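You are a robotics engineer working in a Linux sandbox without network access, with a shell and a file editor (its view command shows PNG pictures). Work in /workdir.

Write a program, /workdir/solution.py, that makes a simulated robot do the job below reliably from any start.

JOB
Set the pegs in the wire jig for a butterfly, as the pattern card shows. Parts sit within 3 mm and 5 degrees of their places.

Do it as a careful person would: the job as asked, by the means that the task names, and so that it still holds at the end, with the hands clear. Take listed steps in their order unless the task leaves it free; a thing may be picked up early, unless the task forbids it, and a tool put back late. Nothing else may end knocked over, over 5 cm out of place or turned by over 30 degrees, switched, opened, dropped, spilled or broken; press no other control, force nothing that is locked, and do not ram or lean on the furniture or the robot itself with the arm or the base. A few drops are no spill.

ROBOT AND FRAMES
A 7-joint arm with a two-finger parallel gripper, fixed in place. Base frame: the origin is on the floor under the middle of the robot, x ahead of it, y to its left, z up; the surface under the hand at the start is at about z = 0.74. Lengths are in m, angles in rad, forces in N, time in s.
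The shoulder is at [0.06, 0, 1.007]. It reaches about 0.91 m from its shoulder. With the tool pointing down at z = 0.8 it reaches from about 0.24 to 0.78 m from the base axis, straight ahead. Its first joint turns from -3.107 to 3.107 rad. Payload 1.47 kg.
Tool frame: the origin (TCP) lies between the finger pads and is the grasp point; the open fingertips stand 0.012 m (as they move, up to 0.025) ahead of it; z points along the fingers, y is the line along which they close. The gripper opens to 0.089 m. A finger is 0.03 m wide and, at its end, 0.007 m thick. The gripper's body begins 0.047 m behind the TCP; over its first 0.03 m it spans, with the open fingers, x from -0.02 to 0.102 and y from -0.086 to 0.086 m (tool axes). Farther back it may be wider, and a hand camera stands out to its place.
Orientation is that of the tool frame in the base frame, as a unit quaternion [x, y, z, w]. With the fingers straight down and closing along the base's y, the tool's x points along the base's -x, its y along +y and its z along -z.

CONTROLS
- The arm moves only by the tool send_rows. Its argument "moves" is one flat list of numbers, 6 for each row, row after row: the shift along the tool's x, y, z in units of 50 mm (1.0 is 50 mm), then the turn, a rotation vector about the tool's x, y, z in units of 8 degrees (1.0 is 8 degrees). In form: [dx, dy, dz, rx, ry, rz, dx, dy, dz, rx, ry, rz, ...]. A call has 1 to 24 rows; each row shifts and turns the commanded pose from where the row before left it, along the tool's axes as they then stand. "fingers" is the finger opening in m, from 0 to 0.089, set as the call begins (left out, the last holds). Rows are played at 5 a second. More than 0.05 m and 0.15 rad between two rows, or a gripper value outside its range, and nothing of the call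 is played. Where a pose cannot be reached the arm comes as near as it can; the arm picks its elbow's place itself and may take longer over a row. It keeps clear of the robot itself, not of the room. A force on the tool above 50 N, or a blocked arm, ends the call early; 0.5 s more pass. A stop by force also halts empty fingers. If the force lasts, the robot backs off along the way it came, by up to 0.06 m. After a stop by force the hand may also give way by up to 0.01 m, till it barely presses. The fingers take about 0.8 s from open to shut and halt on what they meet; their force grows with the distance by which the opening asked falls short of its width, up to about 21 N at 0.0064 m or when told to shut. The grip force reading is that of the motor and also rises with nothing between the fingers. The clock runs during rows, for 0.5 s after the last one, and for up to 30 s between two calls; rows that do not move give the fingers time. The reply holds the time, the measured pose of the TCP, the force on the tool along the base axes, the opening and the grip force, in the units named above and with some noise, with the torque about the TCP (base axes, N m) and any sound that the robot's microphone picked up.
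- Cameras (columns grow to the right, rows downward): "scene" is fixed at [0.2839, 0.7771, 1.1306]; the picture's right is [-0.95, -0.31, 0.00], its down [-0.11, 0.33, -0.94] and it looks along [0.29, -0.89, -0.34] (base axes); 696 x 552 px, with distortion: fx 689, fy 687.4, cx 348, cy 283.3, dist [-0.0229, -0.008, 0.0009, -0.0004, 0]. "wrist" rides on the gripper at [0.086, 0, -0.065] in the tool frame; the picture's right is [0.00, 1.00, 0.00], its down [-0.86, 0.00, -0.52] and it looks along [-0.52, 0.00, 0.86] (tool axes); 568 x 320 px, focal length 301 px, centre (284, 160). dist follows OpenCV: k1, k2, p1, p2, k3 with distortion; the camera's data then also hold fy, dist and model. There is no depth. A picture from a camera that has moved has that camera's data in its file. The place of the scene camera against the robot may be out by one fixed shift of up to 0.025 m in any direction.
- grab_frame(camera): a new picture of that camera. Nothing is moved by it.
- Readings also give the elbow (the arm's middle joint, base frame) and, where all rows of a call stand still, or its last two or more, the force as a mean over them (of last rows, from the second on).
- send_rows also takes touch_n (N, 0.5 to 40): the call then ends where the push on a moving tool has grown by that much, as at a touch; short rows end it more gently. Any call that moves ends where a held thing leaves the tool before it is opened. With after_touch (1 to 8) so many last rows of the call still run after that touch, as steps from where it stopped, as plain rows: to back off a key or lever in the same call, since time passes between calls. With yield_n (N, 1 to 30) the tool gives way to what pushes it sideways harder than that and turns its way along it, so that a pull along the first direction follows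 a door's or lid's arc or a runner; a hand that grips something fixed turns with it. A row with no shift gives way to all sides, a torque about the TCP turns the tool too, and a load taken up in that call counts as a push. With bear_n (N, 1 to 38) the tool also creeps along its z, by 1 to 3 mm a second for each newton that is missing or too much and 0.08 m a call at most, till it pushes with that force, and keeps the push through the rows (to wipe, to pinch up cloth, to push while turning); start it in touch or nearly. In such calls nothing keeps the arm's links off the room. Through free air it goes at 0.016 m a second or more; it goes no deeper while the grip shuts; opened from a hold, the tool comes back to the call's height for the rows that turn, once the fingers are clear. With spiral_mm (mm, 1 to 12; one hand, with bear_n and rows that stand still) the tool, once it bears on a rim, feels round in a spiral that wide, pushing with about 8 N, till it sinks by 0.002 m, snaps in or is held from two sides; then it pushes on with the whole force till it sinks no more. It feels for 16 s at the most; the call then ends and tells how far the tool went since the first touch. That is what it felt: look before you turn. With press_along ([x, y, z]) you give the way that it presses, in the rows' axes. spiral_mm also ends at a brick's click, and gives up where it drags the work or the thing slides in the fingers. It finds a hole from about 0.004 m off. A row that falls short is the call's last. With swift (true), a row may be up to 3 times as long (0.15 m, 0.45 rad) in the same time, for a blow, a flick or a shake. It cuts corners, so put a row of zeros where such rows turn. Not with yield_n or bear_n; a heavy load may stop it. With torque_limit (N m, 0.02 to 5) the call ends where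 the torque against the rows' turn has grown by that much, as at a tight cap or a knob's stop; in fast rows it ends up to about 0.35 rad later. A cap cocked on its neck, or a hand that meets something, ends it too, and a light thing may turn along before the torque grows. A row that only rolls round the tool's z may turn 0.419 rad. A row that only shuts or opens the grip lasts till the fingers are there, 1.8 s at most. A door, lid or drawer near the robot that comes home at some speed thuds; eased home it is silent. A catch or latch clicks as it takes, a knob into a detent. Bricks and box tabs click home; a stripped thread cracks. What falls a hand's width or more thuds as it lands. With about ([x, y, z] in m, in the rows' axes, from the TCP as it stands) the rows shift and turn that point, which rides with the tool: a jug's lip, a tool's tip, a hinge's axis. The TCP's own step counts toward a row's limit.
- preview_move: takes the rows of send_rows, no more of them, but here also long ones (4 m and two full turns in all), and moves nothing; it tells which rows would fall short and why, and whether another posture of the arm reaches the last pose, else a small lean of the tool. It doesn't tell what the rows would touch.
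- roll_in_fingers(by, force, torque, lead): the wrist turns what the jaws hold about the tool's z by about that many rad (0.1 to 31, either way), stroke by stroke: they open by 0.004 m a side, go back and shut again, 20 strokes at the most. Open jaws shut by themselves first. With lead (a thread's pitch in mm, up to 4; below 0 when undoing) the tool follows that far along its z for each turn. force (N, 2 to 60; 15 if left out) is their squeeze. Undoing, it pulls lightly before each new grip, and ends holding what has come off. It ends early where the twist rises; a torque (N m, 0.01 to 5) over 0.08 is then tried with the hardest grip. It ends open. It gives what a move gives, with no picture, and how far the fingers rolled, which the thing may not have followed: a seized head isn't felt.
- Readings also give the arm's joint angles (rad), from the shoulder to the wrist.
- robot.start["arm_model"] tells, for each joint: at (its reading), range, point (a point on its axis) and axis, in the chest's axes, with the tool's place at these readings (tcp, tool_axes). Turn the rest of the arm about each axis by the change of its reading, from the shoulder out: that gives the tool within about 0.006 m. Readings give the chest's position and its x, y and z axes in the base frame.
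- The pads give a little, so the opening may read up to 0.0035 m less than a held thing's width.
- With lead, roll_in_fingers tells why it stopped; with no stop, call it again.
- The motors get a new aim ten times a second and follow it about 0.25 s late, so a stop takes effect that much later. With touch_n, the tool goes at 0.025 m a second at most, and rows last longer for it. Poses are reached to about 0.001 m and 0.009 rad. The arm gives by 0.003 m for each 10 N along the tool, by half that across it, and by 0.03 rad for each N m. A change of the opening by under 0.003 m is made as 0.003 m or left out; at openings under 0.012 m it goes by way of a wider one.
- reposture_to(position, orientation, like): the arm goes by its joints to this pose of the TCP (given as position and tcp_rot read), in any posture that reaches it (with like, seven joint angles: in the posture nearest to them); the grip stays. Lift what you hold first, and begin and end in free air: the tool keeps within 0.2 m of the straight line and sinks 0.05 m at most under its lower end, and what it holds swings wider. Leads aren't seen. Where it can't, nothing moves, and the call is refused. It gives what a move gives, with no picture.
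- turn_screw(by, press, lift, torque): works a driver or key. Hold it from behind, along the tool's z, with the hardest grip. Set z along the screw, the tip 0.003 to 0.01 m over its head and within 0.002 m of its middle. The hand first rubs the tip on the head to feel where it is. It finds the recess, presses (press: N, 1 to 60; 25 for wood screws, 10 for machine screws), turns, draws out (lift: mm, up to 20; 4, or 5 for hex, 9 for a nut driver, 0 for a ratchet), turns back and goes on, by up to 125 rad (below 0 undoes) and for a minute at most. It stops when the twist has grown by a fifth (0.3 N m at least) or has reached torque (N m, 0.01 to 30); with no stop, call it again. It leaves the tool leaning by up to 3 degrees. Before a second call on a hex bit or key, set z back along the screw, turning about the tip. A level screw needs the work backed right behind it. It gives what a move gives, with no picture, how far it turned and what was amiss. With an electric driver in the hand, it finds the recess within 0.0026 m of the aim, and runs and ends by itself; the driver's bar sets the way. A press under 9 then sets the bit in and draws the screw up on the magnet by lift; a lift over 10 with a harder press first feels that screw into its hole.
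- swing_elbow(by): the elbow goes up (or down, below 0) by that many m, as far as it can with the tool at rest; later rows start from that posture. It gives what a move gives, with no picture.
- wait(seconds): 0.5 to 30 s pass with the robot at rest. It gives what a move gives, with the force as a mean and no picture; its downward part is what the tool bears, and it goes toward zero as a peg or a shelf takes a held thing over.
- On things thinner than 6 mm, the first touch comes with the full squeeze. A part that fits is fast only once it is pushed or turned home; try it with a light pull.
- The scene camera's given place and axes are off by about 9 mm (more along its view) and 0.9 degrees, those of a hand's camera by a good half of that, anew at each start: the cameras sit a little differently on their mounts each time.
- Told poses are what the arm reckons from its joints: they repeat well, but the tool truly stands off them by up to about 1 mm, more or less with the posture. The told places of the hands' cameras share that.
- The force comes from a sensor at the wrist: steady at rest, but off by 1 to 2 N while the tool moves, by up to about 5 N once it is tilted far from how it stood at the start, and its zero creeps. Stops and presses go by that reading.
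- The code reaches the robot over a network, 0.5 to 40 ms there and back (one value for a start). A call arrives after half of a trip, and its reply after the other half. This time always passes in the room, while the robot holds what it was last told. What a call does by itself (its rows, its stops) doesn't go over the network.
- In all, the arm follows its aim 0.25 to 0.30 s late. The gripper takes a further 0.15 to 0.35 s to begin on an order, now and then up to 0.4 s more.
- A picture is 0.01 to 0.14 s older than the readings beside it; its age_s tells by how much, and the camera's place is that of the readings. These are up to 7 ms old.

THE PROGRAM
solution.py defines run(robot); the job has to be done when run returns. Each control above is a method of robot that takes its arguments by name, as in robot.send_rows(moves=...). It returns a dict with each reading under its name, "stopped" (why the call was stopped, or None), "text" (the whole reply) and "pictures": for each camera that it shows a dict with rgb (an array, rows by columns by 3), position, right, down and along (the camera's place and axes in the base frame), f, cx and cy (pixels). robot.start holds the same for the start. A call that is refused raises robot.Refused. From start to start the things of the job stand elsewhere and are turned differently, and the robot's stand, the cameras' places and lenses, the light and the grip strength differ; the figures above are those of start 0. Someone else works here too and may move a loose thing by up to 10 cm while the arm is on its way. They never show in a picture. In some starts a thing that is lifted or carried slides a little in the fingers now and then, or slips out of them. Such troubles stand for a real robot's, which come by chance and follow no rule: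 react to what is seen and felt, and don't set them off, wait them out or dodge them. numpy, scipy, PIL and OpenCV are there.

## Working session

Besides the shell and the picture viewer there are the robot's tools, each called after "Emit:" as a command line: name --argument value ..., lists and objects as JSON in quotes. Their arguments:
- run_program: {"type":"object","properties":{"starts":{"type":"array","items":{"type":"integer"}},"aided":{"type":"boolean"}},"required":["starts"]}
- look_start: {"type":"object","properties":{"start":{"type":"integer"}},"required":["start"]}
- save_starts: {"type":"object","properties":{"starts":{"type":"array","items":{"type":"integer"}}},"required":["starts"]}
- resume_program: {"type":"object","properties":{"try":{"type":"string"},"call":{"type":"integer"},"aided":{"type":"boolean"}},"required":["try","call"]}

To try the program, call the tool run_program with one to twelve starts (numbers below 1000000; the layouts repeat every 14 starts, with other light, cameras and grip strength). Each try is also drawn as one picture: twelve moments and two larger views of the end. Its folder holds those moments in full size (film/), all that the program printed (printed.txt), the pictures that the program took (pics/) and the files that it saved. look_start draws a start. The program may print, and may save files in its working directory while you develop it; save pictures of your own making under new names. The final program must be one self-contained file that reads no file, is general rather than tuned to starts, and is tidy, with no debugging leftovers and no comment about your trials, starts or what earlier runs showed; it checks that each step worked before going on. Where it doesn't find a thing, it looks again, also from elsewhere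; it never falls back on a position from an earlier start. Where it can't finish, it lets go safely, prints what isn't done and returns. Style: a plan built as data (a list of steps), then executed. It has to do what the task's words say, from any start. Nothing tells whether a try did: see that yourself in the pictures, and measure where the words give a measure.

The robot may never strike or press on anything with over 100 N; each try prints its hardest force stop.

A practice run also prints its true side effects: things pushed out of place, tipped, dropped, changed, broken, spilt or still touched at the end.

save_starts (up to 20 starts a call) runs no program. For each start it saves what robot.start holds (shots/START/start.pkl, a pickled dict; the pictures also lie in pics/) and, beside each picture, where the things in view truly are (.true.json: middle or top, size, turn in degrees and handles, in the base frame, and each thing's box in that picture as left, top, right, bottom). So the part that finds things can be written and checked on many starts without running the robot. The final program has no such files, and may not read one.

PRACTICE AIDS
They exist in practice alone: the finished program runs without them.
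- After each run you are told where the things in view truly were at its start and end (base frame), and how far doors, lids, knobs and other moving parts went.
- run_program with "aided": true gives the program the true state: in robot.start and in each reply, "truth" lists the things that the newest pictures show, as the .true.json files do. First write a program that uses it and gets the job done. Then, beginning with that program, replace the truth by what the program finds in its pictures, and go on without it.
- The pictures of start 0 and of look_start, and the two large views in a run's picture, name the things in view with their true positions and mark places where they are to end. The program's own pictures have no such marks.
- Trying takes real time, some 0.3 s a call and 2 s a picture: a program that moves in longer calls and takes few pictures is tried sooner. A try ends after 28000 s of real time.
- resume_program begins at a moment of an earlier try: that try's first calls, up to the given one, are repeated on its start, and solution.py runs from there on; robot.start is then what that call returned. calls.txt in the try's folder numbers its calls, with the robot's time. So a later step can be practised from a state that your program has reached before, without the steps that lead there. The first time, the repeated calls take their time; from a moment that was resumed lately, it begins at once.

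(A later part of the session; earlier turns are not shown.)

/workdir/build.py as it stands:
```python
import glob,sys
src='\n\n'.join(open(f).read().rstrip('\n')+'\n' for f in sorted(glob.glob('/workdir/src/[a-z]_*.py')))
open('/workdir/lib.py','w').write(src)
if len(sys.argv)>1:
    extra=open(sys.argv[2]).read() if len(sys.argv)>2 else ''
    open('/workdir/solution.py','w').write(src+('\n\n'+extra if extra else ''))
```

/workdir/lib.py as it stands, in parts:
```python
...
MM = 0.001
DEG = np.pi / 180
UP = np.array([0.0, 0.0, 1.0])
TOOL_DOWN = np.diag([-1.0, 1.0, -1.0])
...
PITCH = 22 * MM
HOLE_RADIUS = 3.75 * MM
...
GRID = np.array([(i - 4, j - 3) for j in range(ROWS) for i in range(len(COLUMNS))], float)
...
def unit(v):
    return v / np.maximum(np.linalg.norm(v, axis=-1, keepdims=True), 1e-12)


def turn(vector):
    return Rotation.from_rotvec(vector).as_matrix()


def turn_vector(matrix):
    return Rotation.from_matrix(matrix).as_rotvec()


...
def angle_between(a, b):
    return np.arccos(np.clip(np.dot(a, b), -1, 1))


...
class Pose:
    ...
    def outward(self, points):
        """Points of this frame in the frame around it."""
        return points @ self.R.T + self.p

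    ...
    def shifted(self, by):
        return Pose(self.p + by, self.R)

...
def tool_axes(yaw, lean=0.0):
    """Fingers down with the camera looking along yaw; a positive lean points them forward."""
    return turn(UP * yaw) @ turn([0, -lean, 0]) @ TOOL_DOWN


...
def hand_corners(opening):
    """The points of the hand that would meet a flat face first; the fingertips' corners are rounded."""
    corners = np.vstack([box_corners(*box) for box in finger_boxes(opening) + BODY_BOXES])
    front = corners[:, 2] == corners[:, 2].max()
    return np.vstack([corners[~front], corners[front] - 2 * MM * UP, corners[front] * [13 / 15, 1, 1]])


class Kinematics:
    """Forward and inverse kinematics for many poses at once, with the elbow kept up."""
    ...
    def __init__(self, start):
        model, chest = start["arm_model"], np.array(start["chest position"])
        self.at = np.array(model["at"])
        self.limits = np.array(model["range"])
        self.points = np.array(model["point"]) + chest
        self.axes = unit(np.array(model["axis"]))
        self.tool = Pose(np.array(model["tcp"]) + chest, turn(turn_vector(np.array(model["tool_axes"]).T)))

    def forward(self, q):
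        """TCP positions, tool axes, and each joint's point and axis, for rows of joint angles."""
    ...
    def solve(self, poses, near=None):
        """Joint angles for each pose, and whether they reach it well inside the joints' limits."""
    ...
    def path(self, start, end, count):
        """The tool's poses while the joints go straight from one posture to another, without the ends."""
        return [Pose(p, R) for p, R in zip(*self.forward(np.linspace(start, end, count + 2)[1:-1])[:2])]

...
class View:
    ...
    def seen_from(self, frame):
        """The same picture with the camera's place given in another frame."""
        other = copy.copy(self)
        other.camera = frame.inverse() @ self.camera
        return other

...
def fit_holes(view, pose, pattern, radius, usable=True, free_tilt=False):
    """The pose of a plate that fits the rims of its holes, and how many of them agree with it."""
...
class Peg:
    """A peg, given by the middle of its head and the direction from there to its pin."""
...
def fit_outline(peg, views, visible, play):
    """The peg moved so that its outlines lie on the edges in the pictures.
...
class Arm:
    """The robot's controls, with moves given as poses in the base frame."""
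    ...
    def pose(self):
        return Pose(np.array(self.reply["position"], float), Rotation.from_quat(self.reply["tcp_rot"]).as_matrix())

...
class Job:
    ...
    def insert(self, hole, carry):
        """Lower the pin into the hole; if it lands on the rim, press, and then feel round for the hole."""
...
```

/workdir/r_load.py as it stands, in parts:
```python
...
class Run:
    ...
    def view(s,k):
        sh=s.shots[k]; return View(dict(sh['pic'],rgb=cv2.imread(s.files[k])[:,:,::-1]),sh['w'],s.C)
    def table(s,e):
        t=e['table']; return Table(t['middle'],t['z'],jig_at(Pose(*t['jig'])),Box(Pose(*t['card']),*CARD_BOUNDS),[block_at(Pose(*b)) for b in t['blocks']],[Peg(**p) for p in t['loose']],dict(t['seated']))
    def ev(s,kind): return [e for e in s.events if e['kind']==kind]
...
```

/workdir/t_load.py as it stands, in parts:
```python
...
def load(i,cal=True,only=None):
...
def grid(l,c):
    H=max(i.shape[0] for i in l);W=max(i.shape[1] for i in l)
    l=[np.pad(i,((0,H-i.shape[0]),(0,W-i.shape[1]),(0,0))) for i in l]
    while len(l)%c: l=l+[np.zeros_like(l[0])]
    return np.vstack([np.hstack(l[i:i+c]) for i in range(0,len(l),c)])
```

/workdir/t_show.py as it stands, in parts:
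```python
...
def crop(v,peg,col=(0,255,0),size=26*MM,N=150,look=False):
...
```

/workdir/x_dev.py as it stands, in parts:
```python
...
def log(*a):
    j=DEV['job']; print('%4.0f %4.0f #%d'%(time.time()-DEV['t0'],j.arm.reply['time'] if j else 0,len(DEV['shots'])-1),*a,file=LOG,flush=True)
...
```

Emit:
run_program --starts '[5,12]' --aided true

```text
start 5: the program ran to its end; ended at 1179 s after 676 calls; force stops 0; side effects: none; picture: runs/012_start5/film.png
truly, at the start (base frame, m): wire jig middle [0.558, 0.04, 0.748], turned 180.0 degrees; yellow jig peg middle [0.603, 0.178, 0.755], turned -130.0 degrees; yellow jig peg middle [0.658, -0.159, 0.754], turned 154.0 degrees; blue jig peg middle [0.694, -0.292, 0.755], turned -10.0 degrees; blue jig peg middle [0.604, 0.419, 0.752], turned 5.0 degrees; red jig peg middle [0.503, 0.326, 0.748], turned -98.0 degrees; red jig peg middle [0.568, -0.348, 0.755], turned -161.0 degrees; red jig peg middle [0.513, 0.199, 0.748], turned -89.0 degrees; red jig peg middle [0.513, -0.165, 0.755], turned 108.0 degrees; black jig peg middle [0.664, 0.322, 0.755], turned 56.0 degrees; black jig peg middle [0.568, -0.119, 0.755], turned 101.0 degrees; black jig peg middle [0.665, 0.278, 0.755], turned -135.0 degrees; black jig peg middle [0.518, -0.223, 0.745], turned 88.0 degrees; black jig peg middle [0.515, 0.269, 0.755], turned 97.0 degrees; black jig peg middle [0.614, -0.109, 0.755], turned 173.0 degrees; dark peg block middle [0.588, -0.23, 0.749], turned -90.0 degrees
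truly, at the end (base frame, m): wire jig middle [0.558, 0.04, 0.748], turned 180.0 degrees; yellow jig peg middle [0.491, 0.018, 0.761], turned -127.0 degrees; yellow jig peg middle [0.624, 0.018, 0.761], turned -141.0 degrees; blue jig peg middle [0.513, 0.084, 0.761], turned 146.0 degrees; blue jig peg middle [0.602, 0.084, 0.761], turned -95.0 degrees; red jig peg middle [0.557, 0.018, 0.761], turned 165.0 degrees; red jig peg middle [0.558, 0.106, 0.761], turned -75.0 degrees; red jig peg middle [0.469, 0.062, 0.761], turned -62.0 degrees; red jig peg middle [0.646, 0.062, 0.761], turned 133.0 degrees; black jig peg middle [0.645, -0.026, 0.761], turned 57.0 degrees; black jig peg middle [0.579, -0.026, 0.761], turned 114.0 degrees; black jig peg middle [0.535, -0.026, 0.761], turned -153.0 degrees; black jig peg middle [0.469, -0.026, 0.761], turned 19.0 degrees; black jig peg middle [0.535, 0.04, 0.761], turned 68.0 degrees; black jig peg middle [0.579, 0.04, 0.761], turned 174.0 degrees; pale peg block middle [0.588, 0.29, 0.749], turned -90.0 degrees
Starting over: there is no free way for the arm.
Starting over: the red peg has moved.
Starting over: the red peg has moved.
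All pegs stand in the jig as the card shows.

start 12: the program ran to its end; ended at 830 s after 525 calls; force stops 0; side effects: none; picture: runs/012_start12/film.png
truly, at the start (base frame, m): wire jig middle [0.658, 0.08, 0.748], turned -90.0 degrees; yellow jig peg middle [0.666, 0.34, 0.763], turned -90.0 degrees; yellow jig peg middle [0.544, -0.149, 0.758], turned -85.0 degrees; blue jig peg middle [0.666, -0.24, 0.763], turned -90.0 degrees; blue jig peg middle [0.686, 0.497, 0.755], turned 51.0 degrees; red jig peg middle [0.562, 0.351, 0.755], turned 139.0 degrees; red jig peg middle [0.714, -0.279, 0.755], turned -128.0 degrees; red jig peg middle [0.694, 0.221, 0.755], turned 76.0 degrees; red jig peg middle [0.572, -0.264, 0.755], turned 1.0 degrees; black jig peg middle [0.568, 0.279, 0.755], turned -159.0 degrees; black jig peg middle [0.563, -0.074, 0.755], turned -151.0 degrees; black jig peg middle [0.61, 0.455, 0.755], turned -153.0 degrees; black jig peg middle [0.57, -0.227, 0.755], turned 33.0 degrees; black jig peg middle [0.653, 0.223, 0.755], turned 176.0 degrees; black jig peg middle [0.639, -0.304, 0.745], turned -2.0 degrees; pale peg block middle [0.638, 0.34, 0.749], turned -90.0 degrees
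truly, at the end (base frame, m): wire jig middle [0.658, 0.08, 0.748], turned -90.0 degrees; yellow jig peg middle [0.679, 0.146, 0.761], turned -111.0 degrees; yellow jig peg middle [0.679, 0.014, 0.761], turned 169.0 degrees; blue jig peg middle [0.614, 0.124, 0.761], turned -36.0 degrees; blue jig peg middle [0.613, 0.036, 0.761], turned -97.0 degrees; red jig peg middle [0.636, 0.168, 0.761], turned 109.0 degrees; red jig peg middle [0.679, 0.08, 0.761], turned -73.0 degrees; red jig peg middle [0.592, 0.081, 0.761], turned 24.0 degrees; red jig peg middle [0.636, -0.008, 0.761], turned 38.0 degrees; black jig peg middle [0.724, 0.102, 0.761], turned 151.0 degrees; black jig peg middle [0.724, 0.168, 0.761], turned 165.0 degrees; black jig peg middle [0.724, 0.058, 0.761], turned 154.0 degrees; black jig peg middle [0.658, 0.058, 0.761], turned 74.0 degrees; black jig peg middle [0.658, 0.102, 0.761], turned 158.0 degrees; black jig peg middle [0.723, -0.008, 0.761], turned -48.0 degrees; pattern card middle [0.895, 0.085, 0.873], turned -83.0 degrees
Starting over: the black peg has moved.
Starting over: there is no free way for the arm.
Starting over: there is no free way for the arm.
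All pegs stand in the jig as the card shows.
```

```bash
cd /workdir && cat > lg.sh <<'E'
#!/bin/bash
# short digest of runs: lg.sh 012
for d in runs/$1*; do echo "== $d  spirals $(grep -c SPIRAL $d/log.txt) presses $(grep -c ' press' $d/log.txt) picks $(grep -c picked $d/log.txt)"; grep -E "cal|survey|TROUBLE|REFUSED|end|None$" $d/log.txt | grep -v " press" | cut -c1-${2:-150}; done
E
chmod +x lg.sh; ./lg.sh 012; grep -B4 TROUBLE runs/012_start5/log.txt | cut -c1-150; grep -B3 "free way" runs/012_start12/log.txt | cut -c1-150
```

```text
== runs/012_start12  spirals 5 presses 5 picks 16
  23   28 #9 cal [5.6 4.3 2.8] [-0.1  0.3  0.3] cast [ 1.3  0.5 -1.8] jig [658.   79.8 755.2] [0.658, 0.08, 0.748]
  69   77 #23 survey seated 0 blocks 2 loose 14 yel0 yel90 blu0 blu179 red0 red0 red0 red0 bla0 bla0 bla90 bla0 bla0 bla0
 353  472 #77   SPIRAL [ 0.3 -0.2 -5. ] None
 406  538 #86 TROUBLE the black peg has moved
 450  587 #100 survey seated 12 blocks 2 loose 2 blu179 bla89
 496  664 #107   REFUSED swing [  3.   29.8   4.  235.6 146.1 -46.6  -6.6] [-19.7  76.6   0.  137.4  61.1 105.4 131.2]
 563  761 #116   REFUSED swing [  17.1   75.4    3.5  204.7 -145.   -94.4   38.7] [   9.9   25.     3.3  234.7 -136.9  -21.2  -37.4]
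 567  767 #116   REFUSED swing [  29.8   26.7  -18.2  229.  -156.4  -25.8  -14.8] [  17.5   29.5   -0.   214.6  -87.9   56.1 -145.5]
 603  797 #117   SPIRAL [ 0.4  0.5 -4.8] None
 608  804 #118 TROUBLE there is no free way for the arm
 610  808 #118 TROUBLE there is no free way for the arm
 623  830 #122 survey seated 14 blocks 2 loose 0 
 623  830 #122 end 14
== runs/012_start5  spirals 11 presses 11 picks 18
  25   32 #9 cal [ 2.1  3.  -0.3] [-0.1  0.4  0.2] cast [ 3.2  1.7 -5. ] jig [556.8  40.9 754.2] [0.558, 0.04, 0.748]
  70   85 #23 survey seated 0 blocks 2 loose 14 yel37 yel30 blu89 blu179 red90 red0 red89 red0 bla0 bla90 bla0 bla0 bla0 bla0
 162  218 #37   SPIRAL [-0.2 -0.8 -8. ] None
 234  307 #47   SPIRAL [-1.1 -0.9 -5.3] None
 361  474 #67   SPIRAL [ 0.7  0.4 -5. ] None
 404  539 #75   REFUSED swing [   8.7   22.2   -1.2  236.1 -177.8  -40.5  -28.3] [  14.    22.6   -0.   230.3 -101.2   23.2 -178.9]
 432  567 #77 TROUBLE there is no free way for the arm
 476  624 #91 survey seated 10 blocks 2 loose 4 blu179 red90 red89 bla89
 529  690 #95   SPIRAL [-0.1 -2.5 -5.1] None
 546  712 #99 TROUBLE the red peg has moved
 590  768 #113 survey seated 11 blocks 2 loose 3 blu179 red90 red89
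 623  820 #120 TROUBLE the red peg has moved
 717  938 #150 survey seated 11 blocks 2 loose 3 blu179 red89 red89
 756 1010 #157   REFUSED swing [ -21.3    7.3    2.6  276.3 -158.3  -64.9    7.9] [ 28.5 -25.4   0.  280.3 -81.1  25.2 -59.9]
 784 1053 #162   REFUSED swing [ -12.9   99.3    0.2  121.  -114.5  125.5  212.8] [-43.8  33.3  -0.  203.7 -33.7 121.6 -48. ]
 882 1179 #177 survey seated 14 blocks 2 loose 0 
 882 1179 #177 end 14
 414  550 #76   lowered [0.3 0.3 6.8] [ 0.3 -1.  -0.1] True
 415  551 #76   press [ 0.  -0.5 -3.2] None
 428  562 #76   SPIRAL [-1.8  0.8 -4.2] stopped in row 2: it sank and bears again, or is h
 432  567 #77   done C2 err [-2.1  0.1 -1.9] tilt 0/0
 432  567 #77 TROUBLE there is no free way for the arm
--
 529  690 #95   SPIRAL [-0.1 -2.5 -5.1] None
 534  695 #96   done J7 err [ 0.2  3.1 -2.8] tilt 0/0
 539  702 #98 inspect red [497. 327. 746.] t90 moved [ 0.4 -0.2 -0.5] err [-1.2  0.1 -1.9] tilt 90/90 s0.97
 540  702 #98   plan c5.2 x-6.0 y0.0 z25.5 g30.0 -> red [470.  65. 765.] t0 lean 60>30
 546  712 #99 TROUBLE the red peg has moved
--
 609  801 #117   held x6.0 y0.1 z25.2 g-44.9 s0.92 err [-5.1  2.2 -0.5] tilt 15/0 | before err [-1.9  0.3 -1.1] tilt 0/0
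 612  807 #117   lowered [ 0.2 -0.3  0.6] [-1.2  0.5  0.8] True
 620  818 #119 inspect red [374. 326. 758.] t0 moved [-12.9   5.1  -1.1] err [ 1.  -1.3  4.7] tilt 0/90 s0.57
 620  818 #119   plan c0.3 x0.0 y0.0 z22.5 g0.0 -> red [469.  63. 766.] t0 lean 0>0
 623  820 #120 TROUBLE the red peg has moved
 578  779 #117   press [-0.3 -0.1 -2.8] None
 603  797 #117   SPIRAL [ 0.4  0.5 -4.8] None
 607  803 #118   done G2 err [ 0.6 -0.3 -0.8] tilt 0/0
 608  804 #118 TROUBLE there is no free way for the arm
 610  808 #118 TROUBLE there is no free way for the arm
```

```bash
cd /workdir && grep -E "held|lowered|press|SPIRAL" runs/012_start5/log.txt | cut -c12-140 | head -60
```

```text
27   held x4.9 y0.0 z22.7 g0.0 s0.71 err [-2.4  0.2 -0.7] tilt 0/1 | before err [-1.4  0.1 -0.6] tilt 0/1
27   lowered [-0.3 -0.3 10.1] [-0.2 -0.5  0.2] True
27   press [ 0.1  0.2 -0.2] None
27   SPIRAL [-1.6 -0.4 -8.7] stopped in row 2: it sank and bears again, or is h
32   held x1.0 y0.0 z22.5 g0.0 s0.70 err [-1.9  1.4 -1.4] tilt 0/1 | before err [-2.   0.3 -1.4] tilt 0/1
32   lowered [ 0.5  0.5 -0.5] [1.6 0.1 0.1] True
37   held x5.7 y0.0 z22.7 g-0.0 s0.88 err [-0.3  0.  -1.6] tilt 0/0 | before err [-1.7  0.8 -1.5] tilt 0/0
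37   lowered [ 1.3 -0.5  8.2] [0.7 0.  0.7] True
37   press [-0.1  0.1 -0.3] None
37   SPIRAL [-0.2 -0.8 -8. ] None
42   held x1.9 y0.0 z22.0 g0.0 s0.70 err [-0.6  0.9 -1.5] tilt 0/0 | before err [-2.2  0.9 -1.4] tilt 0/0
42   lowered [ 0.8 -0.1  8.6] [1.2 0.  0.5] True
42   press [-0.1 -0.1 -0.2] None
42   SPIRAL [ 1.  -0.2 -8.8] stopped in row 2: it sank and bears again, or is h
47   held x10.0 y0.0 z21.6 g15.0 s0.81 err [-1.   0.9 -1.8] tilt 0/1 | before err [-1.3  2.2 -1.4] tilt 0/1
47   lowered [ 0.3 -0.8  7.2] [ 0.7 -0.9 -0.7] True
47   press [ 0.2  0.2 -2.2] None
47   SPIRAL [-1.1 -0.9 -5.3] None
52   held x6.2 y0.0 z22.6 g0.0 s0.98 err [-0.5  1.2 -1.4] tilt 0/1 | before err [-2.1  0.3 -1.3] tilt 0/1
52   lowered [ 0.3  0.6 10. ] [ 0.1 -0.2  0.7] True
52   press [ 1.4 -0.2 -1.6] None
52   SPIRAL [ 1.4  0.2 -8.3] stopped in row 2: it sank and bears again, or is h
57   held x0.8 y0.0 z22.7 g-0.0 s0.76 err [-2.   1.  -1.6] tilt 0/1 | before err [-1.3  0.8 -1.6] tilt 0/1
57   lowered [-0.4  0.5  8.2] [-0.1 -0.2  0. ] True
57   press [-0.3  0.  -3.3] None
57   SPIRAL [-1.2 -0.7 -4.8] stopped in row 2: it sank and bears again, or is h
62   held x3.6 y0.1 z20.9 g15.0 s0.98 err [-1.1 -0.  -2. ] tilt 0/2 | before err [-1.1 -0.2 -2. ] tilt 0/2
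62   lowered [ 0.6 -0.4 -0.2] [-0.2 -0.6  0.2] True
67   held x5.6 y0.0 z20.9 g15.0 s0.98 err [-1.1  1.2 -1.7] tilt 0/2 | before err [-1.7 -0.7 -1.2] tilt 0/2
67   lowered [0.2 0.7 7.8] [0.3 0.2 0.4] True
67   press [-0.2 -0.3 -3.2] None
67   SPIRAL [ 0.7  0.4 -5. ] None
72   held x0.6 y0.0 z18.8 g-90.0 s0.99 err [-0.9 -1.6 -0.4] tilt 90/90 | before err [-0.8 -0.9 -0.4] tilt 90/90
72   lowered [ 0.1 -0.3  1.3] [-0.2 -0.3  0.6] True
76   held x-1.0 y0.0 z26.3 g30.0 s0.94 err [-1.8  0.2 -2. ] tilt 0/0 | before err [-1.  -0.  -1.5] tilt 0/0
76   lowered [0.3 0.3 6.8] [ 0.3 -1.  -0.1] True
76   press [ 0.  -0.5 -3.2] None
76   SPIRAL [-1.8  0.8 -4.2] stopped in row 2: it sank and bears again, or is h
95   held x-7.8 y0.0 z28.4 g30.0 s0.71 err [-0.5  0.8 -1.9] tilt 0/1 | before err [ 0.1  3.  -0.5] tilt 0/1
95   lowered [ 0.1 -0.4  8.7] [-0.8 -0.6  0. ] True
95   press [ 0.  -0.2 -3.2] None
95   SPIRAL [-0.1 -2.5 -5.1] None
117   held x6.0 y0.1 z25.2 g-44.9 s0.92 err [-5.1  2.2 -0.5] tilt 15/0 | before err [-1.9  0.3 -1.1] tilt 0/0
117   lowered [ 0.2 -0.3  0.6] [-1.2  0.5  0.8] True
154   held x3.1 y0.0 z19.4 g90.0 s0.95 err [-0.6  1.4 -1.6] tilt 90/90 | before err [-1.4 -0.8 -1.5] tilt 90/90
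154   lowered [0.1 0.2 0.4] [-0.3 -0.1  0.3] True
158   held x-4.7 y0.0 z28.9 g30.0 s0.98 err [-1.6  0.9 -1.9] tilt 0/1 | before err [-1.3 -0.4 -1.2] tilt 0/1
158   lowered [-0.4  0.2 -0.1] [0.2 0.2 0.5] True
163   held x-4.9 y0.1 z23.2 g120.0 s0.93 err [-0.4  1.3 -1.5] tilt 90/90 | before err [-1.2  1.2 -1.1] tilt 90/90
163   lowered [-0.2 -0.4  0.3] [-0.6  0.6  0.7] True
167   held x2.0 y-0.0 z26.3 g30.0 s0.99 err [ 0.2  2.7 -1.4] tilt 0/0 | before err [-1.1  0.4  0.2] tilt 0/0
167   lowered [0.2 0.4 9.2] [0.5 0.2 0.3] True
167   press [ 0.7  0.9 -0.9] None
167   SPIRAL [ 0.6  0.1 -8.4] stopped in row 2: it sank and bears again, or is h
172   held x-1.8 y0.0 z27.7 g30.0 s0.97 err [-1.1 -1.8 -1.9] tilt 0/2 | before err [-1.1  0.3 -0.6] tilt 0/2
172   lowered [ 0.2 -0.   9.9] [-1.2 -0.2  0.3] True
172   press [ 0.2 -0.1 -0.2] None
172   SPIRAL [-0.7 -2.3 -9.3] stopped in row 2: it sank and bears again, or is h
```

```bash
cd /workdir && cat > t_held.py <<'E'
from r_load import *
import sys
for name in sys.argv[1:]:
  r=Run(name); out=[]; ims=[]
  for e in r.ev('held')[:16]:
    v=r.view(e['shot']); h=Peg(**e['held']); vt=v.seen_from(v.tool)
    f=fit_outline(h,[vt],beside_fingers,np.eye(6)[:,[0,1,2]]*[3*MM,.5*MM,.1*MM])
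    out.append('%s g%.0f %.1f,%.1f'%(h.colour[:3],np.arctan2(h.axis[0],h.axis[2])/DEG,*((f.middle-h.middle)[:2]*1000)))
    ims.append(crop(vt,h,(0,255,0),(h.radius+9*MM),220))
  print(name,' | '.join(out))
cv2.imwrite('v/a.png',grid(ims[:12],6))
E
python3 t_held.py 011* 012_start12 012_start5 2>&1 | tail -3 || true; python3 t_held.py '011*' 012_start12 012_start5
```

```text
011* red g0 -0.2,-0.1 | blu g-0 -0.3,-0.1 | red g-0 0.1,0.0 | red g-0 0.2,-0.1 | bla g0 -2.2,0.0 | bla g-11 1.3,-0.0 | bla g-0 0.3,-0.0 | bla g-15 1.5,-0.2 | bla g-15 0.9,-0.1 | yel g45 -0.5,0.1 | yel g30 -0.0,-0.0 | blu g-90 -1.8,0.0
012_start12 bla g0 1.0,-0.7 | red g0 0.4,-0.8 | bla g-15 0.5,-0.8 | bla g0 0.3,-0.8 | red g0 0.6,-0.7 | yel g0 -0.9,-0.3 | bla g15 -0.1,-0.7 | red g-15 0.7,-0.9 | blu g0 -0.4,-0.7 | bla g-15 0.9,-0.9 | red g0 0.8,-0.9 | yel g30 0.3,-0.7 | bla g90 0.4,-0.8 | bla g30 -0.8,-0.6 | blu g120 -0.6,-1.0 | blu g30 0.8,-0.8
012_start5 red g0 1.1,0.7 | bla g0 1.2,0.2 | bla g0 1.6,0.2 | bla g0 1.6,0.2 | bla g15 1.4,0.2 | red g0 2.0,0.2 | bla g0 0.9,0.3 | yel g15 -0.2,0.4 | yel g15 2.1,0.2 | blu g-90 0.7,0.2 | blu g30 1.1,0.0 | bla g30 2.9,0.0 | red g-60 0.6,0.3 | red g90 2.6,-0.0 | red g30 1.6,0.2 | blu g120 0.8,0.3
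011* red g0 -0.2,-0.1 | blu g-0 -0.3,-0.1 | red g-0 0.1,0.0 | red g-0 0.2,-0.1 | bla g0 -2.2,0.0 | bla g-11 1.3,-0.0 | bla g-0 0.3,-0.0 | bla g-15 1.5,-0.2 | bla g-15 0.9,-0.1 | yel g45 -0.5,0.1 | yel g30 -0.0,-0.0 | blu g-90 -1.8,0.0
012_start12 bla g0 1.0,-0.7 | red g0 0.4,-0.8 | bla g-15 0.5,-0.8 | bla g0 0.3,-0.8 | red g0 0.6,-0.7 | yel g0 -0.9,-0.3 | bla g15 -0.1,-0.7 | red g-15 0.7,-0.9 | blu g0 -0.4,-0.7 | bla g-15 0.9,-0.9 | red g0 0.8,-0.9 | yel g30 0.3,-0.7 | bla g90 0.4,-0.8 | bla g30 -0.8,-0.6 | blu g120 -0.6,-1.0 | blu g30 0.8,-0.8
012_start5 red g0 1.1,0.7 | bla g0 1.2,0.2 | bla g0 1.6,0.2 | bla g0 1.6,0.2 | bla g15 1.4,0.2 | red g0 2.0,0.2 | bla g0 0.9,0.3 | yel g15 -0.2,0.4 | yel g15 2.1,0.2 | blu g-90 0.7,0.2 | blu g30 1.1,0.0 | bla g30 2.9,0.0 | red g-60 0.6,0.3 | red g90 2.6,-0.0 | red g30 1.6,0.2 | blu g120 0.8,0.3
```

View /workdir/v/a.png

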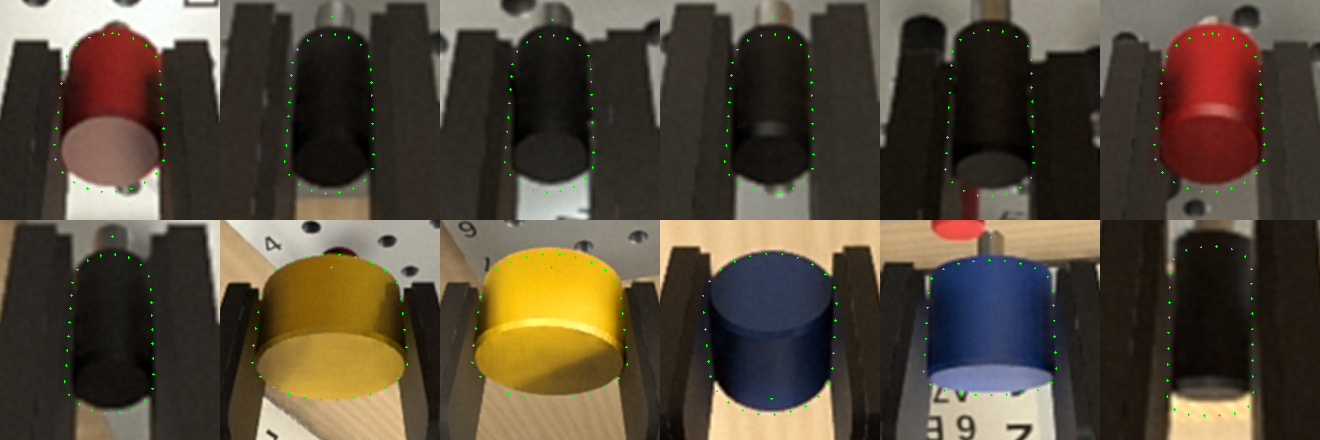

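```bash
cd /workdir && cat > /tmp/a.py <<'E'
import sys; sys.path.insert(0,'/workdir')
from r_load import *
np.set_printoptions(precision=2,suppress=True)
cal=pickle.load(open('cal.pkl','rb'))
print('old jig z err',np.array([cal[i][8]*1000-756 for i in range(13)]))
for name in ['011*','012_start5','012_start12']:
    r=Run(name); tb=r.table(r.events[0]); S=[]
    for k in range(2,10):
        v=r.view(k); p,n=fit_holes(v,tb.jig.pose,GRID*PITCH,HOLE_RADIUS,free_tilt=True); S.append((v,p))
    print(name,'chest',r.d['start']['chest position'])
    for v,p in S: print('  ',(p.p-tb.jig.pose.p)*1000,turn_vector(p.R@tb.jig.pose.R.T)/DEG, 'd%.2f'%np.linalg.norm(v.camera.p-p.p))
E
python3 /tmp/a.py
```

```text
old jig z err [-0.64  0.56  1.01  0.24  0.03 -1.25  0.17 -0.02  0.54  0.43  0.44  0.63  0.13]
011* chest [-0.0001, -0.0001, 1.0071]
   [-0.25  0.11 -0.24] [-0.03 -0.11 -0.02] d0.26
   [-0.28  0.36 -0.43] [ 0.07 -0.05  0.01] d0.19
   [-0.45  0.04 -0.1 ] [-0.15 -0.06 -0.07] d0.20
   [-0.51  0.17 -0.17] [ 0.09 -0.14 -0.05] d0.17
   [-0.31  0.22 -0.31] [-0.03 -0.53 -0.04] d0.21
   [-0.49  0.1  -0.68] [ 0.02  0.34 -0.03] d0.20
   [-0.27 -0.09 -0.22] [-0.1  -0.11 -0.04] d0.21
   [-0.63  0.1  -0.06] [-0.06 -0.04 -0.04] d0.17
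012_start5 chest [0.0, 0.0001, 1.0071]
   [ 0.11  0.21 -0.31] [-0.14  0.01 -0.03] d0.26
   [-0.07  0.91 -0.3 ] [0.04 0.06 0.09] d0.19
   [-0.39  0.67  0.27] [-0.22 -0.   -0.03] d0.20
   [-0.4   0.66  0.12] [-0.08  0.07  0.01] d0.17
   [-0.29  0.37 -0.02] [-0.03 -0.49  0.  ] d0.21
   [-0.35  0.72 -0.47] [-0.02  0.79  0.01] d0.20
   [-0.48  0.22  0.22] [-0.14  0.05 -0.04] d0.21
   [-0.33  0.38  0.09] [-0.07  0.05 -0.05] d0.17
012_start12 chest [0.0001, -0.0001, 1.0071]
   [-0.05  0.16  0.11] [ 0.06 -0.02  0.  ] d0.26
   [-0.14  0.   -0.14] [ 0.04  0.12 -0.02] d0.19
   [-0.19  0.36 -0.4 ] [-0.44 -0.01 -0.03] d0.20
   [-0.12  0.13 -0.12] [ 0.06  0.04 -0.02] d0.17
   [ 0.04 -0.24 -0.56] [-0.01 -0.76 -0.09] d0.21
   [ 0.04  0.13 -0.58] [ 0.12  0.66 -0.02] d0.20
   [-0.12  0.09  0.34] [-0.05 -0.01 -0.01] d0.21
   [ 0.01  0.01 -0.07] [-0.01  0.01 -0.05] d0.17
```

Emit:
save_starts --starts '[999001,999002,999003,999004]'

```text
shots/999001: start.pkl, pics/000_scene.true.json, pics/000_wrist.true.json
shots/999002: start.pkl, pics/000_scene.true.json, pics/000_wrist.true.json
shots/999003: start.pkl, pics/000_scene.true.json, pics/000_wrist.true.json
shots/999004: start.pkl, pics/000_scene.true.json, pics/000_wrist.true.json
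```

```bash
cd /workdir && grep -h '"wire jig"' -A8 shots/99900*/pics/000_scene.true.json | tr -d ' \n' | grep -o '"centre":\[[^]]*\]' | head; cat > /tmp/x.py <<'E'
np.set_printoptions(suppress=True,precision=2,linewidth=200)
CASES=[([8.7,22.2,-1.2,236.1,-177.8,-40.5,-28.3],[14,22.6,0,230.3,-101.2,23.2,-178.9]),
([-21.3,7.3,2.6,276.3,-158.3,-64.9,7.9],[28.5,-25.4,0,280.3,-81.1,25.2,-59.9]),
([-12.9,99.3,.2,121,-114.5,125.5,212.8],[-43.8,33.3,0,203.7,-33.7,121.6,-48]),
([17.1,75.4,3.5,204.7,-145,-94.4,38.7],[9.9,25,3.3,234.7,-136.9,-21.2,-37.4])]
def run(robot):
    arm=Arm(robot); K=arm.kinematics
    def fk(q):
        p,R=K.forward(np.array([q]))[:2]; return Pose(p[0],R[0])
    def go(q,like=True,dz=0):
        g=fk(q).shifted(UP*dz); k=dict(like=list(q)) if like else {}
        try: arm.reply=robot.reposture_to(position=g.p.tolist(),orientation=Rotation.from_matrix(g.R).as_quat().tolist(),**k); arm.aim=g; return 'ok %s dq %.2f'%(arm.reply['stopped'],np.abs(arm.joints-q).max())
        except robot.Refused as e: return 'REF '+str(e)[:60]
    def walk(q):
        a=arm.joints
        return [go(a+(q-a)*t)[:3] for t in (.25,.5,.75,1)]
    home=K.solve([Pose(np.array([.42,.05,.95]),tool_axes(0))])[0][0]
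    for a,b in CASES:
        a,b=np.array(a)/100,np.array(b)/100
        print('home',go(home)); r=go(a); print('to a',r, walk(a) if r[0]=='R' else '')
        P=K.path(a,b,9); print(' z',np.array([p.p[2] for p in [fk(a)]+P+[fk(b)]]),'lean',np.array([np.arccos(-p.R[2,2])/DEG for p in [fk(a)]+P+[fk(b)]]).round())
        r=go(b); print(' a->b',r, walk(b) if r[0]=='R' else '')
E
python3 build.py x /tmp/x.py
```

```text
"centre":[0.608,0.03,0.748]
"centre":[0.522,0.269,0.755]
"centre":[0.673,-0.171,0.755]
"centre":[0.512,-0.249,0.755]
"centre":[0.641,0.175,0.755]
"centre":[0.558,0.365,0.763]
"centre":[0.671,-0.245,0.748]
"centre":[0.521,0.213,0.755]
"centre":[0.628,-0.243,0.763]
"centre":[0.664,0.301,0.755]
```

Emit:
run_program --starts '[5]' --aided true

```text
start 5: the program ran to its end; ended at 43 s after 12 calls; force stops 0; side effects: none; picture: runs/014_start5/film.png
truly, at the start (base frame, m): wire jig middle [0.558, 0.04, 0.748], turned 180.0 degrees; yellow jig peg middle [0.603, 0.178, 0.755], turned -130.0 degrees; yellow jig peg middle [0.658, -0.159, 0.754], turned 154.0 degrees; blue jig peg middle [0.694, -0.292, 0.755], turned -10.0 degrees; blue jig peg middle [0.604, 0.419, 0.752], turned 5.0 degrees; red jig peg middle [0.503, 0.326, 0.748], turned -98.0 degrees; red jig peg middle [0.568, -0.348, 0.755], turned -161.0 degrees; red jig peg middle [0.513, 0.199, 0.748], turned -89.0 degrees; red jig peg middle [0.513, -0.165, 0.755], turned 108.0 degrees; black jig peg middle [0.664, 0.322, 0.755], turned 56.0 degrees; black jig peg middle [0.568, -0.119, 0.755], turned 101.0 degrees; black jig peg middle [0.665, 0.278, 0.755], turned -135.0 degrees; black jig peg middle [0.518, -0.223, 0.745], turned 88.0 degrees; black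 jig peg middle [0.515, 0.269, 0.755], turned 97.0 degrees; black jig peg middle [0.614, -0.109, 0.755], turned 173.0 degrees; dark peg block middle [0.588, -0.23, 0.749], turned -90.0 degrees
truly, at the end (base frame, m): wire jig middle [0.558, 0.04, 0.748], turned 180.0 degrees; yellow jig peg middle [0.603, 0.178, 0.755], turned -130.0 degrees; yellow jig peg middle [0.658, -0.159, 0.754], turned 154.0 degrees; blue jig peg middle [0.694, -0.292, 0.755], turned -10.0 degrees; blue jig peg middle [0.604, 0.419, 0.752], turned 5.0 degrees; red jig peg middle [0.503, 0.326, 0.748], turned -98.0 degrees; red jig peg middle [0.513, 0.199, 0.748], turned -89.0 degrees; black jig peg middle [0.664, 0.322, 0.755], turned 56.0 degrees; black jig peg middle [0.665, 0.278, 0.755], turned -135.0 degrees; black jig peg middle [0.515, 0.269, 0.755], turned 97.0 degrees; pale peg block middle [0.588, 0.29, 0.749], turned -90.0 degrees; pattern card middle [0.859, 0.137, 0.873], turned -95.0 degrees; dark peg block middle [0.588, -0.23, 0.749], turned -90.0 degrees
home ok None dq 0.03
to a ok None dq 0.03 
 z [0.85 0.85 0.85 0.85 0.85 0.85 0.85 0.85 0.84 0.84 0.84] lean [35. 35. 35. 35. 35. 35. 34. 33. 33. 31. 30.]
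 a->b ok None dq 0.04 
home ok None dq 0.01
to a ok None dq 0.09 
 z [0.85 0.84 0.84 0.84 0.84 0.84 0.85 0.85 0.85 0.85 0.85] lean [40. 38. 36. 34. 33. 32. 31. 30. 29. 27. 26.]
 a->b ok None dq 0.02 
home ok None dq 0.01
to a ok None dq 0.02 
 z [0.82 0.82 0.82 0.82 0.82 0.82 0.82 0.82 0.83 0.83 0.83] lean [60. 56. 52. 49. 45. 42. 39. 36. 34. 32. 30.]
 a->b ok None dq 0.02 
home ok None dq 0.01
to a ok None dq 0.03 
 z [0.83 0.83 0.83 0.83 0.83 0.83 0.83 0.84 0.84 0.84 0.85] lean [60. 57. 53. 50. 47. 45. 42. 40. 38. 37. 36.]
 a->b ok None dq 0.05
```

```bash
cd /workdir && grep -m2 -n "picked" runs/012_start5/log.txt | cut -c1-80; awk '$2>108 && $2<135' runs/012_start5/calls.txt | tr '\n' ';'; python3 - <<'E'
import pickle
s=pickle.load(open('/workdir/runs/012_start5/data.pkl','rb'))['start']
x=open('/tmp/x.py').read()
x=x.replace("    arm=Arm(robot); K","    S=dict(robot.start); S['arm_model']=%r; S['chest position']=%r\n    arm=Arm.__new__(Arm); arm.robot=robot; arm.reply=S; arm.kinematics=Kinematics(S); arm.aim=arm.pose; print('w',arm.opening); K"%(s['arm_model'],s['chest position']))
open('/tmp/x.py','w').write(x)
E
python3 build.py x /tmp/x.py
```

```text
5:  87  115 #26   picked x3.9 y0.0 z22.7 g0.0 w 0.016
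13: 117  159 #31   picked x-0.1 y0.0 z22.5 g0.0 w 0.0109
58 110.4 s send_rows;59 111.2 s send_rows;60 112.7 s send_rows;61 114.3 s send_rows;62 115.3 s send_rows;63 117.5 s reposture_to;64 117.9 s grab_frame;65 119.5 s send_rows;66 121.7 s send_rows;67 123.0 s send_rows;68 124.0 s send_rows;69 127.0 s send_rows;70 128.6 s send_rows;71 129.4 s send_rows;72 130.2 s send_rows;73 132.3 s send_rows;74 132.7 s grab_frame;
```

Emit:
resume_program --try "012_start5" --call 62 --aided true

```text
start 5: the program ran to its end; ended at 159 s after 36 calls; force stops 0; side effects: wj red1 is still touched; picture: runs/015_start5/film.png
truly, at the start (base frame, m): wire jig middle [0.558, 0.04, 0.748], turned 180.0 degrees; yellow jig peg middle [0.603, 0.178, 0.755], turned -130.0 degrees; yellow jig peg middle [0.658, -0.159, 0.754], turned 154.0 degrees; blue jig peg middle [0.694, -0.292, 0.755], turned -10.0 degrees; blue jig peg middle [0.604, 0.419, 0.752], turned 5.0 degrees; red jig peg middle [0.503, 0.326, 0.748], turned -98.0 degrees; red jig peg middle [0.568, -0.348, 0.755], turned -161.0 degrees; red jig peg middle [0.513, 0.199, 0.748], turned -89.0 degrees; red jig peg middle [0.513, -0.165, 0.755], turned 108.0 degrees; black jig peg middle [0.664, 0.322, 0.755], turned 56.0 degrees; black jig peg middle [0.568, -0.119, 0.755], turned 101.0 degrees; black jig peg middle [0.665, 0.278, 0.755], turned -135.0 degrees; black jig peg middle [0.518, -0.223, 0.745], turned 88.0 degrees; black jig peg middle [0.515, 0.269, 0.755], turned 97.0 degrees; black jig peg middle [0.614, -0.109, 0.755], turned 173.0 degrees; dark peg block middle [0.588, -0.23, 0.749], turned -90.0 degrees
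truly, at the end (base frame, m): wire jig middle [0.558, 0.04, 0.748], turned 180.0 degrees; yellow jig peg middle [0.603, 0.178, 0.755], turned -130.0 degrees; yellow jig peg middle [0.658, -0.159, 0.754], turned 154.0 degrees; blue jig peg middle [0.694, -0.292, 0.755], turned -10.0 degrees; blue jig peg middle [0.604, 0.419, 0.752], turned 5.0 degrees; red jig peg middle [0.503, 0.326, 0.748], turned -98.0 degrees; red jig peg middle [0.56, 0.199, 0.825], turned -142.0 degrees; red jig peg middle [0.513, 0.199, 0.748], turned -89.0 degrees; black jig peg middle [0.664, 0.322, 0.755], turned 56.0 degrees; black jig peg middle [0.665, 0.278, 0.755], turned -135.0 degrees; black jig peg middle [0.515, 0.269, 0.755], turned 97.0 degrees; black jig peg middle [0.614, -0.109, 0.755], turned 173.0 degrees; pale peg block middle [0.588, 0.29, 0.749], turned -90.0 degrees; pattern card middle [0.859, 0.137, 0.873], turned -95.0 degrees; dark peg block middle [0.588, -0.23, 0.749], turned -90.0 degrees
w 0.016
home ok None dq 0.01
to a REF it found no way there; nothing moved ['ok ', 'ok ', 'REF', 'REF']
 z [0.85 0.85 0.85 0.85 0.85 0.85 0.85 0.85 0.84 0.84 0.84] lean [35. 35. 35. 35. 35. 35. 34. 33. 33. 31. 30.]
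 a->b ok None dq 0.01 
home ok None dq 0.01
to a REF it found no way there; nothing moved ['ok ', 'ok ', 'REF', 'REF']
 z [0.85 0.84 0.84 0.84 0.84 0.84 0.85 0.85 0.85 0.85 0.85] lean [40. 38. 36. 34. 33. 32. 31. 30. 29. 27. 26.]
 a->b ok None dq 0.04 
home ok None dq 0.02
to a REF it found no way there; nothing moved ['ok ', 'ok ', 'ok ', 'ok ']
 z [0.82 0.82 0.82 0.82 0.82 0.82 0.82 0.82 0.83 0.83 0.83] lean [60. 56. 52. 49. 45. 42. 39. 36. 34. 32. 30.]
 a->b REF it found no way there; nothing moved ['ok ', 'ok ', 'ok ', 'ok ']
home ok None dq 0.01
to a REF it found no way there; nothing moved ['ok ', 'ok ', 'REF', 'REF']
 z [0.83 0.83 0.83 0.83 0.83 0.83 0.83 0.84 0.84 0.84 0.85] lean [60. 57. 53. 50. 47. 45. 42. 40. 38. 37. 36.]
 a->b REF it found no way there; nothing moved ['ok ', 'ok ', 'ok ', 'ok ']
```

```bash
cd /workdir && cat > /tmp/a.py <<'E'
import sys; sys.path.insert(0,'/workdir')
from r_load import *
np.set_printoptions(precision=0,suppress=True)
K=Kinematics(Run('012_start5').d['start'])
CASES=[([8.7,22.2,-1.2,236.1,-177.8,-40.5,-28.3],[14,22.6,0,230.3,-101.2,23.2,-178.9]),
([-21.3,7.3,2.6,276.3,-158.3,-64.9,7.9],[28.5,-25.4,0,280.3,-81.1,25.2,-59.9]),
([-12.9,99.3,.2,121,-114.5,125.5,212.8],[-43.8,33.3,0,203.7,-33.7,121.6,-48]),
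([17.1,75.4,3.5,204.7,-145,-94.4,38.7],[9.9,25,3.3,234.7,-136.9,-21.2,-37.4])]
home=K.solve([Pose(np.array([.42,.05,.95]),tool_axes(0))])[0][0]
def tilt(a,b):
    R=K.forward(np.linspace(a,b,11))[1]; return max(angle_between(R[0,2],r[2]) for r in R)/DEG
for a,b in CASES:
    a,b=np.array(a)/100,np.array(b)/100
    print('home->a quarters',np.array([tilt(home+(a-home)*t,home+(a-home)*(t+.25)) for t in (0,.25,.5,.75)]),'a->b %.0f'%tilt(a,b), 'half->b %.0f'%tilt((home+a)/2,b))
E
python3 /tmp/a.py
```

```text
home->a quarters [25. 20. 21. 29.] a->b 48 half->b 13
home->a quarters [22. 21. 28. 39.] a->b 42 half->b 20
home->a quarters [21. 34. 46. 54.] a->b 90 half->b 28
home->a quarters [26. 27. 38. 53.] a->b 61 half->b 26
```

```bash
cd /workdir && python3 - <<'E'
x=open('/tmp/x.py').read()
x=x[:x.index("    home=K.solve")]+'''    import pickle
    rng=np.random.default_rng(1); out=[]
    while len(out)<130:
        g=Pose(np.array([rng.uniform(.42,.6),rng.uniform(-.25,.25),rng.uniform(.86,.92)]),turn(UP*rng.uniform(-3.14,3.14))@turn([0,-rng.uniform(0,55)*DEG,0])@turn(UP*rng.choice([0,np.pi]))@TOOL_DOWN)
        q,ok=K.solve([g]); q=q[0]
        if not ok[0]: continue
        a=arm.joints; q=a+(q-a)*rng.uniform(.3,1)
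        P=K.path(a,q,9)+[fk(q)]
        if min(p.outward(hand_corners(.016))[:,2].min() for p in P)<.80 or max(p.outward(hand_corners(.016))[:,0].max() for p in P)>.72: continue
        t=arm.reply['time']; r=go(q); out.append((a,q,r[0]=='o',arm.joints,arm.reply['time']-t))
    pickle.dump(out,open('sw.pkl','wb')); print(sum(o[2] for o in out),arm.opening)
'''
open('/tmp/x.py','w').write(x)
E
python3 build.py x /tmp/x.py
```

```text
(no output)
```

Emit:
resume_program --try "012_start5" --call 62 --aided true

```text
start 5: the program ran to its end; ended at 395 s after 130 calls; force stops 0; side effects: wj red1 is still touched; picture: runs/016_start5/film.png
truly, at the start (base frame, m): wire jig middle [0.558, 0.04, 0.748], turned 180.0 degrees; yellow jig peg middle [0.603, 0.178, 0.755], turned -130.0 degrees; yellow jig peg middle [0.658, -0.159, 0.754], turned 154.0 degrees; blue jig peg middle [0.694, -0.292, 0.755], turned -10.0 degrees; blue jig peg middle [0.604, 0.419, 0.752], turned 5.0 degrees; red jig peg middle [0.503, 0.326, 0.748], turned -98.0 degrees; red jig peg middle [0.568, -0.348, 0.755], turned -161.0 degrees; red jig peg middle [0.513, 0.199, 0.748], turned -89.0 degrees; red jig peg middle [0.513, -0.165, 0.755], turned 108.0 degrees; black jig peg middle [0.664, 0.322, 0.755], turned 56.0 degrees; black jig peg middle [0.568, -0.119, 0.755], turned 101.0 degrees; black jig peg middle [0.665, 0.278, 0.755], turned -135.0 degrees; black jig peg middle [0.518, -0.223, 0.745], turned 88.0 degrees; black jig peg middle [0.515, 0.269, 0.755], turned 97.0 degrees; black jig peg middle [0.614, -0.109, 0.755], turned 173.0 degrees; dark peg block middle [0.588, -0.23, 0.749], turned -90.0 degrees
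truly, at the end (base frame, m): wire jig middle [0.558, 0.04, 0.748], turned 180.0 degrees; yellow jig peg middle [0.603, 0.178, 0.755], turned -130.0 degrees; yellow jig peg middle [0.658, -0.159, 0.754], turned 154.0 degrees; blue jig peg middle [0.694, -0.292, 0.755], turned -10.0 degrees; blue jig peg middle [0.604, 0.419, 0.752], turned 5.0 degrees; red jig peg middle [0.503, 0.326, 0.748], turned -98.0 degrees; red jig peg middle [0.485, -0.132, 0.855], turned -24.0 degrees; red jig peg middle [0.513, 0.199, 0.748], turned -89.0 degrees; red jig peg middle [0.513, -0.165, 0.755], turned 108.0 degrees; black jig peg middle [0.664, 0.322, 0.755], turned 56.0 degrees; black jig peg middle [0.568, -0.119, 0.755], turned 101.0 degrees; black jig peg middle [0.665, 0.278, 0.755], turned -135.0 degrees; black jig peg middle [0.518, -0.223, 0.745], turned 88.0 degrees; black jig peg middle [0.515, 0.269, 0.755], turned 97.0 degrees; black jig peg middle [0.614, -0.109, 0.755], turned 173.0 degrees; dark peg block middle [0.588, -0.23, 0.749], turned -90.0 degrees
w 0.016
126 0.0156
```

```bash
cd /workdir && cat > /tmp/a.py <<'E'
import sys; sys.path.insert(0,'/workdir')
from r_load import *
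np.set_printoptions(precision=0,suppress=True)
K=Kinematics(Run('012_start5').d['start']); out=pickle.load(open(sorted(glob.glob('runs/*/sw.pkl'))[-1],'rb'))
M={}
for a,b,ok,got,t in out:
    p,R=K.forward(np.linspace(a,b,21))[:2]; up=R[:,2]; z=R[:,:,2]; A=lambda u,v: np.arccos(np.clip(u@v,-1,1))/DEG
    lean=A(z,-UP); s=np.linspace(0,1,21); sl=R[0]@turn(np.outer(s,turn_vector(R[0].T@R[-1])))
    d=unit(p[-1]-p[0]); 
    m=dict(tilt=A(up,up[0]).max(),tilt_end=A(up[-1],up[0]),tiltmin=np.minimum(A(up,up[0]),A(up,up[-1])).max(),over=A(up,up[0]).max()-A(up[-1],up[0]),zch=A(z,z[0]).max(),zend=A(z[-1],z[0]),lean=np.abs(lean-lean[0]).max(),leanover=lean.max()-max(lean[0],lean[-1]),maxlean=lean.max(),
      slerp=np.linalg.norm(turn_vector(sl.transpose(0,2,1)@R),axis=1).max()/DEG,rot=np.linalg.norm(turn_vector(R[0].T@R[-1]))/DEG,dq=np.abs(a-b).max()/DEG,dq5=abs(a[4]-b[4])/DEG,dq6=abs(a[5]-b[5])/DEG,dq7=abs(a[6]-b[6])/DEG,sink=1000*(min(p[0,2],p[-1,2])-p[:,2].min()),off=1000*np.linalg.norm(np.cross(p-p[0],d),axis=1).max())
    for k,v in m.items(): M.setdefault(k,[]).append(v)
ok=np.array([o[2] for o in out]); print(ok.sum(),len(ok))
for k,v in M.items():
    v=np.array(v); best=min((np.sum((v<=t)!=ok),t) for t in v); print(k,'errors %d at %.0f'%best,'ok max %.0f, refused min %.0f'%(v[ok].max(),v[~ok].min()))
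print('max dq',np.sort([np.abs(o[3]-o[1]).max()/DEG for o in out if o[2]])[-8:])
E
python3 /tmp/a.py
```

```text
126 130
tilt errors 3 at 71 ok max 71, refused min 30
tilt_end errors 3 at 71 ok max 71, refused min 19
tiltmin errors 3 at 43 ok max 43, refused min 13
over errors 3 at 5 ok max 19, refused min 0
zch errors 4 at 84 ok max 84, refused min 34
zend errors 4 at 84 ok max 84, refused min 34
lean errors 4 at 45 ok max 45, refused min 1
leanover errors 3 at 0 ok max 0, refused min 0
maxlean errors 4 at 50 ok max 50, refused min 43
slerp errors 4 at 180 ok max 180, refused min 6
rot errors 4 at 172 ok max 172, refused min 45
dq errors 4 at 242 ok max 242, refused min 68
dq5 errors 3 at 93 ok max 93, refused min 25
dq6 errors 2 at 54 ok max 73, refused min 30
dq7 errors 4 at 242 ok max 242, refused min 5
sink errors 3 at 19 ok max 23, refused min 0
off errors 4 at 67 ok max 67, refused min 20
max dq [ 6.  6.  6.  6.  7.  7.  8. 10.]
```

```bash
cd /workdir && cat >> /tmp/a.py <<'E'
np.set_printoptions(precision=2,suppress=True)
for i,(a,b,ok,got,t) in enumerate(out):
    if not ok: print(a,b,{k:int(v[i]) for k,v in M.items() if k in('tilt','maxlean','lean','slerp','rot','sink','off','zch')})
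T=np.array([(o[4],np.abs(o[0]-o[1]).max()) for o in out if o[2]]); c=np.polyfit(T[:,1],T[:,0],1); print(c,np.sort(T[:,0]-np.polyval(c,T[:,1]))[-10:])
print('ok with q6 sign change',sum(o[2] and o[0][5]*o[1][5]<0 for o in out),'min q6 ok',np.sort([min(o[0][5],o[1][5]) for o in out if o[2]])[:10])
E
python3 /tmp/a.py | tail -7
```

```text
max dq [ 6.  6.  6.  6.  7.  7.  8. 10.]
[-0.27 -0.06 -0.04  2.48  1.15  0.76 -1.8 ] [-0.62  0.12 -0.01  2.57 -0.81 -0.31  0.18] {'tilt': 32, 'zch': 46, 'lean': 24, 'maxlean': 43, 'slerp': 25, 'rot': 45, 'sink': 22, 'off': 47}
[0.25 0.13 0.04 2.31 1.06 0.93 0.65] [ 0.27  0.08  0.    2.38  1.59  0.4  -1.82] {'tilt': 86, 'zch': 34, 'lean': 0, 'maxlean': 45, 'slerp': 13, 'rot': 119, 'sink': 0, 'off': 19}
[-0.26  0.1   0.09  2.26 -0.36  0.69  0.35] [-0.47  0.13  0.    2.65 -0.97 -0.5   0.43] {'tilt': 36, 'zch': 42, 'lean': 28, 'maxlean': 43, 'slerp': 6, 'rot': 45, 'sink': 9, 'off': 28}
[ 0.11  0.21  0.06  2.12  0.85  1.29 -2.31] [ 0.65 -0.16 -0.32  2.71  0.41  0.02 -0.6 ] {'tilt': 29, 'zch': 58, 'lean': 29, 'maxlean': 50, 'slerp': 18, 'rot': 89, 'sink': 31, 'off': 38}
[1.12 0.91] [0.63 0.63 0.64 0.65 0.66 0.67 0.68 0.7  0.75 0.76]
ok with q6 sign change 4 min q6 ok [-0.08 -0.08 -0.02 -0.01  0.03  0.03  0.13  0.13  0.21  0.21]
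```

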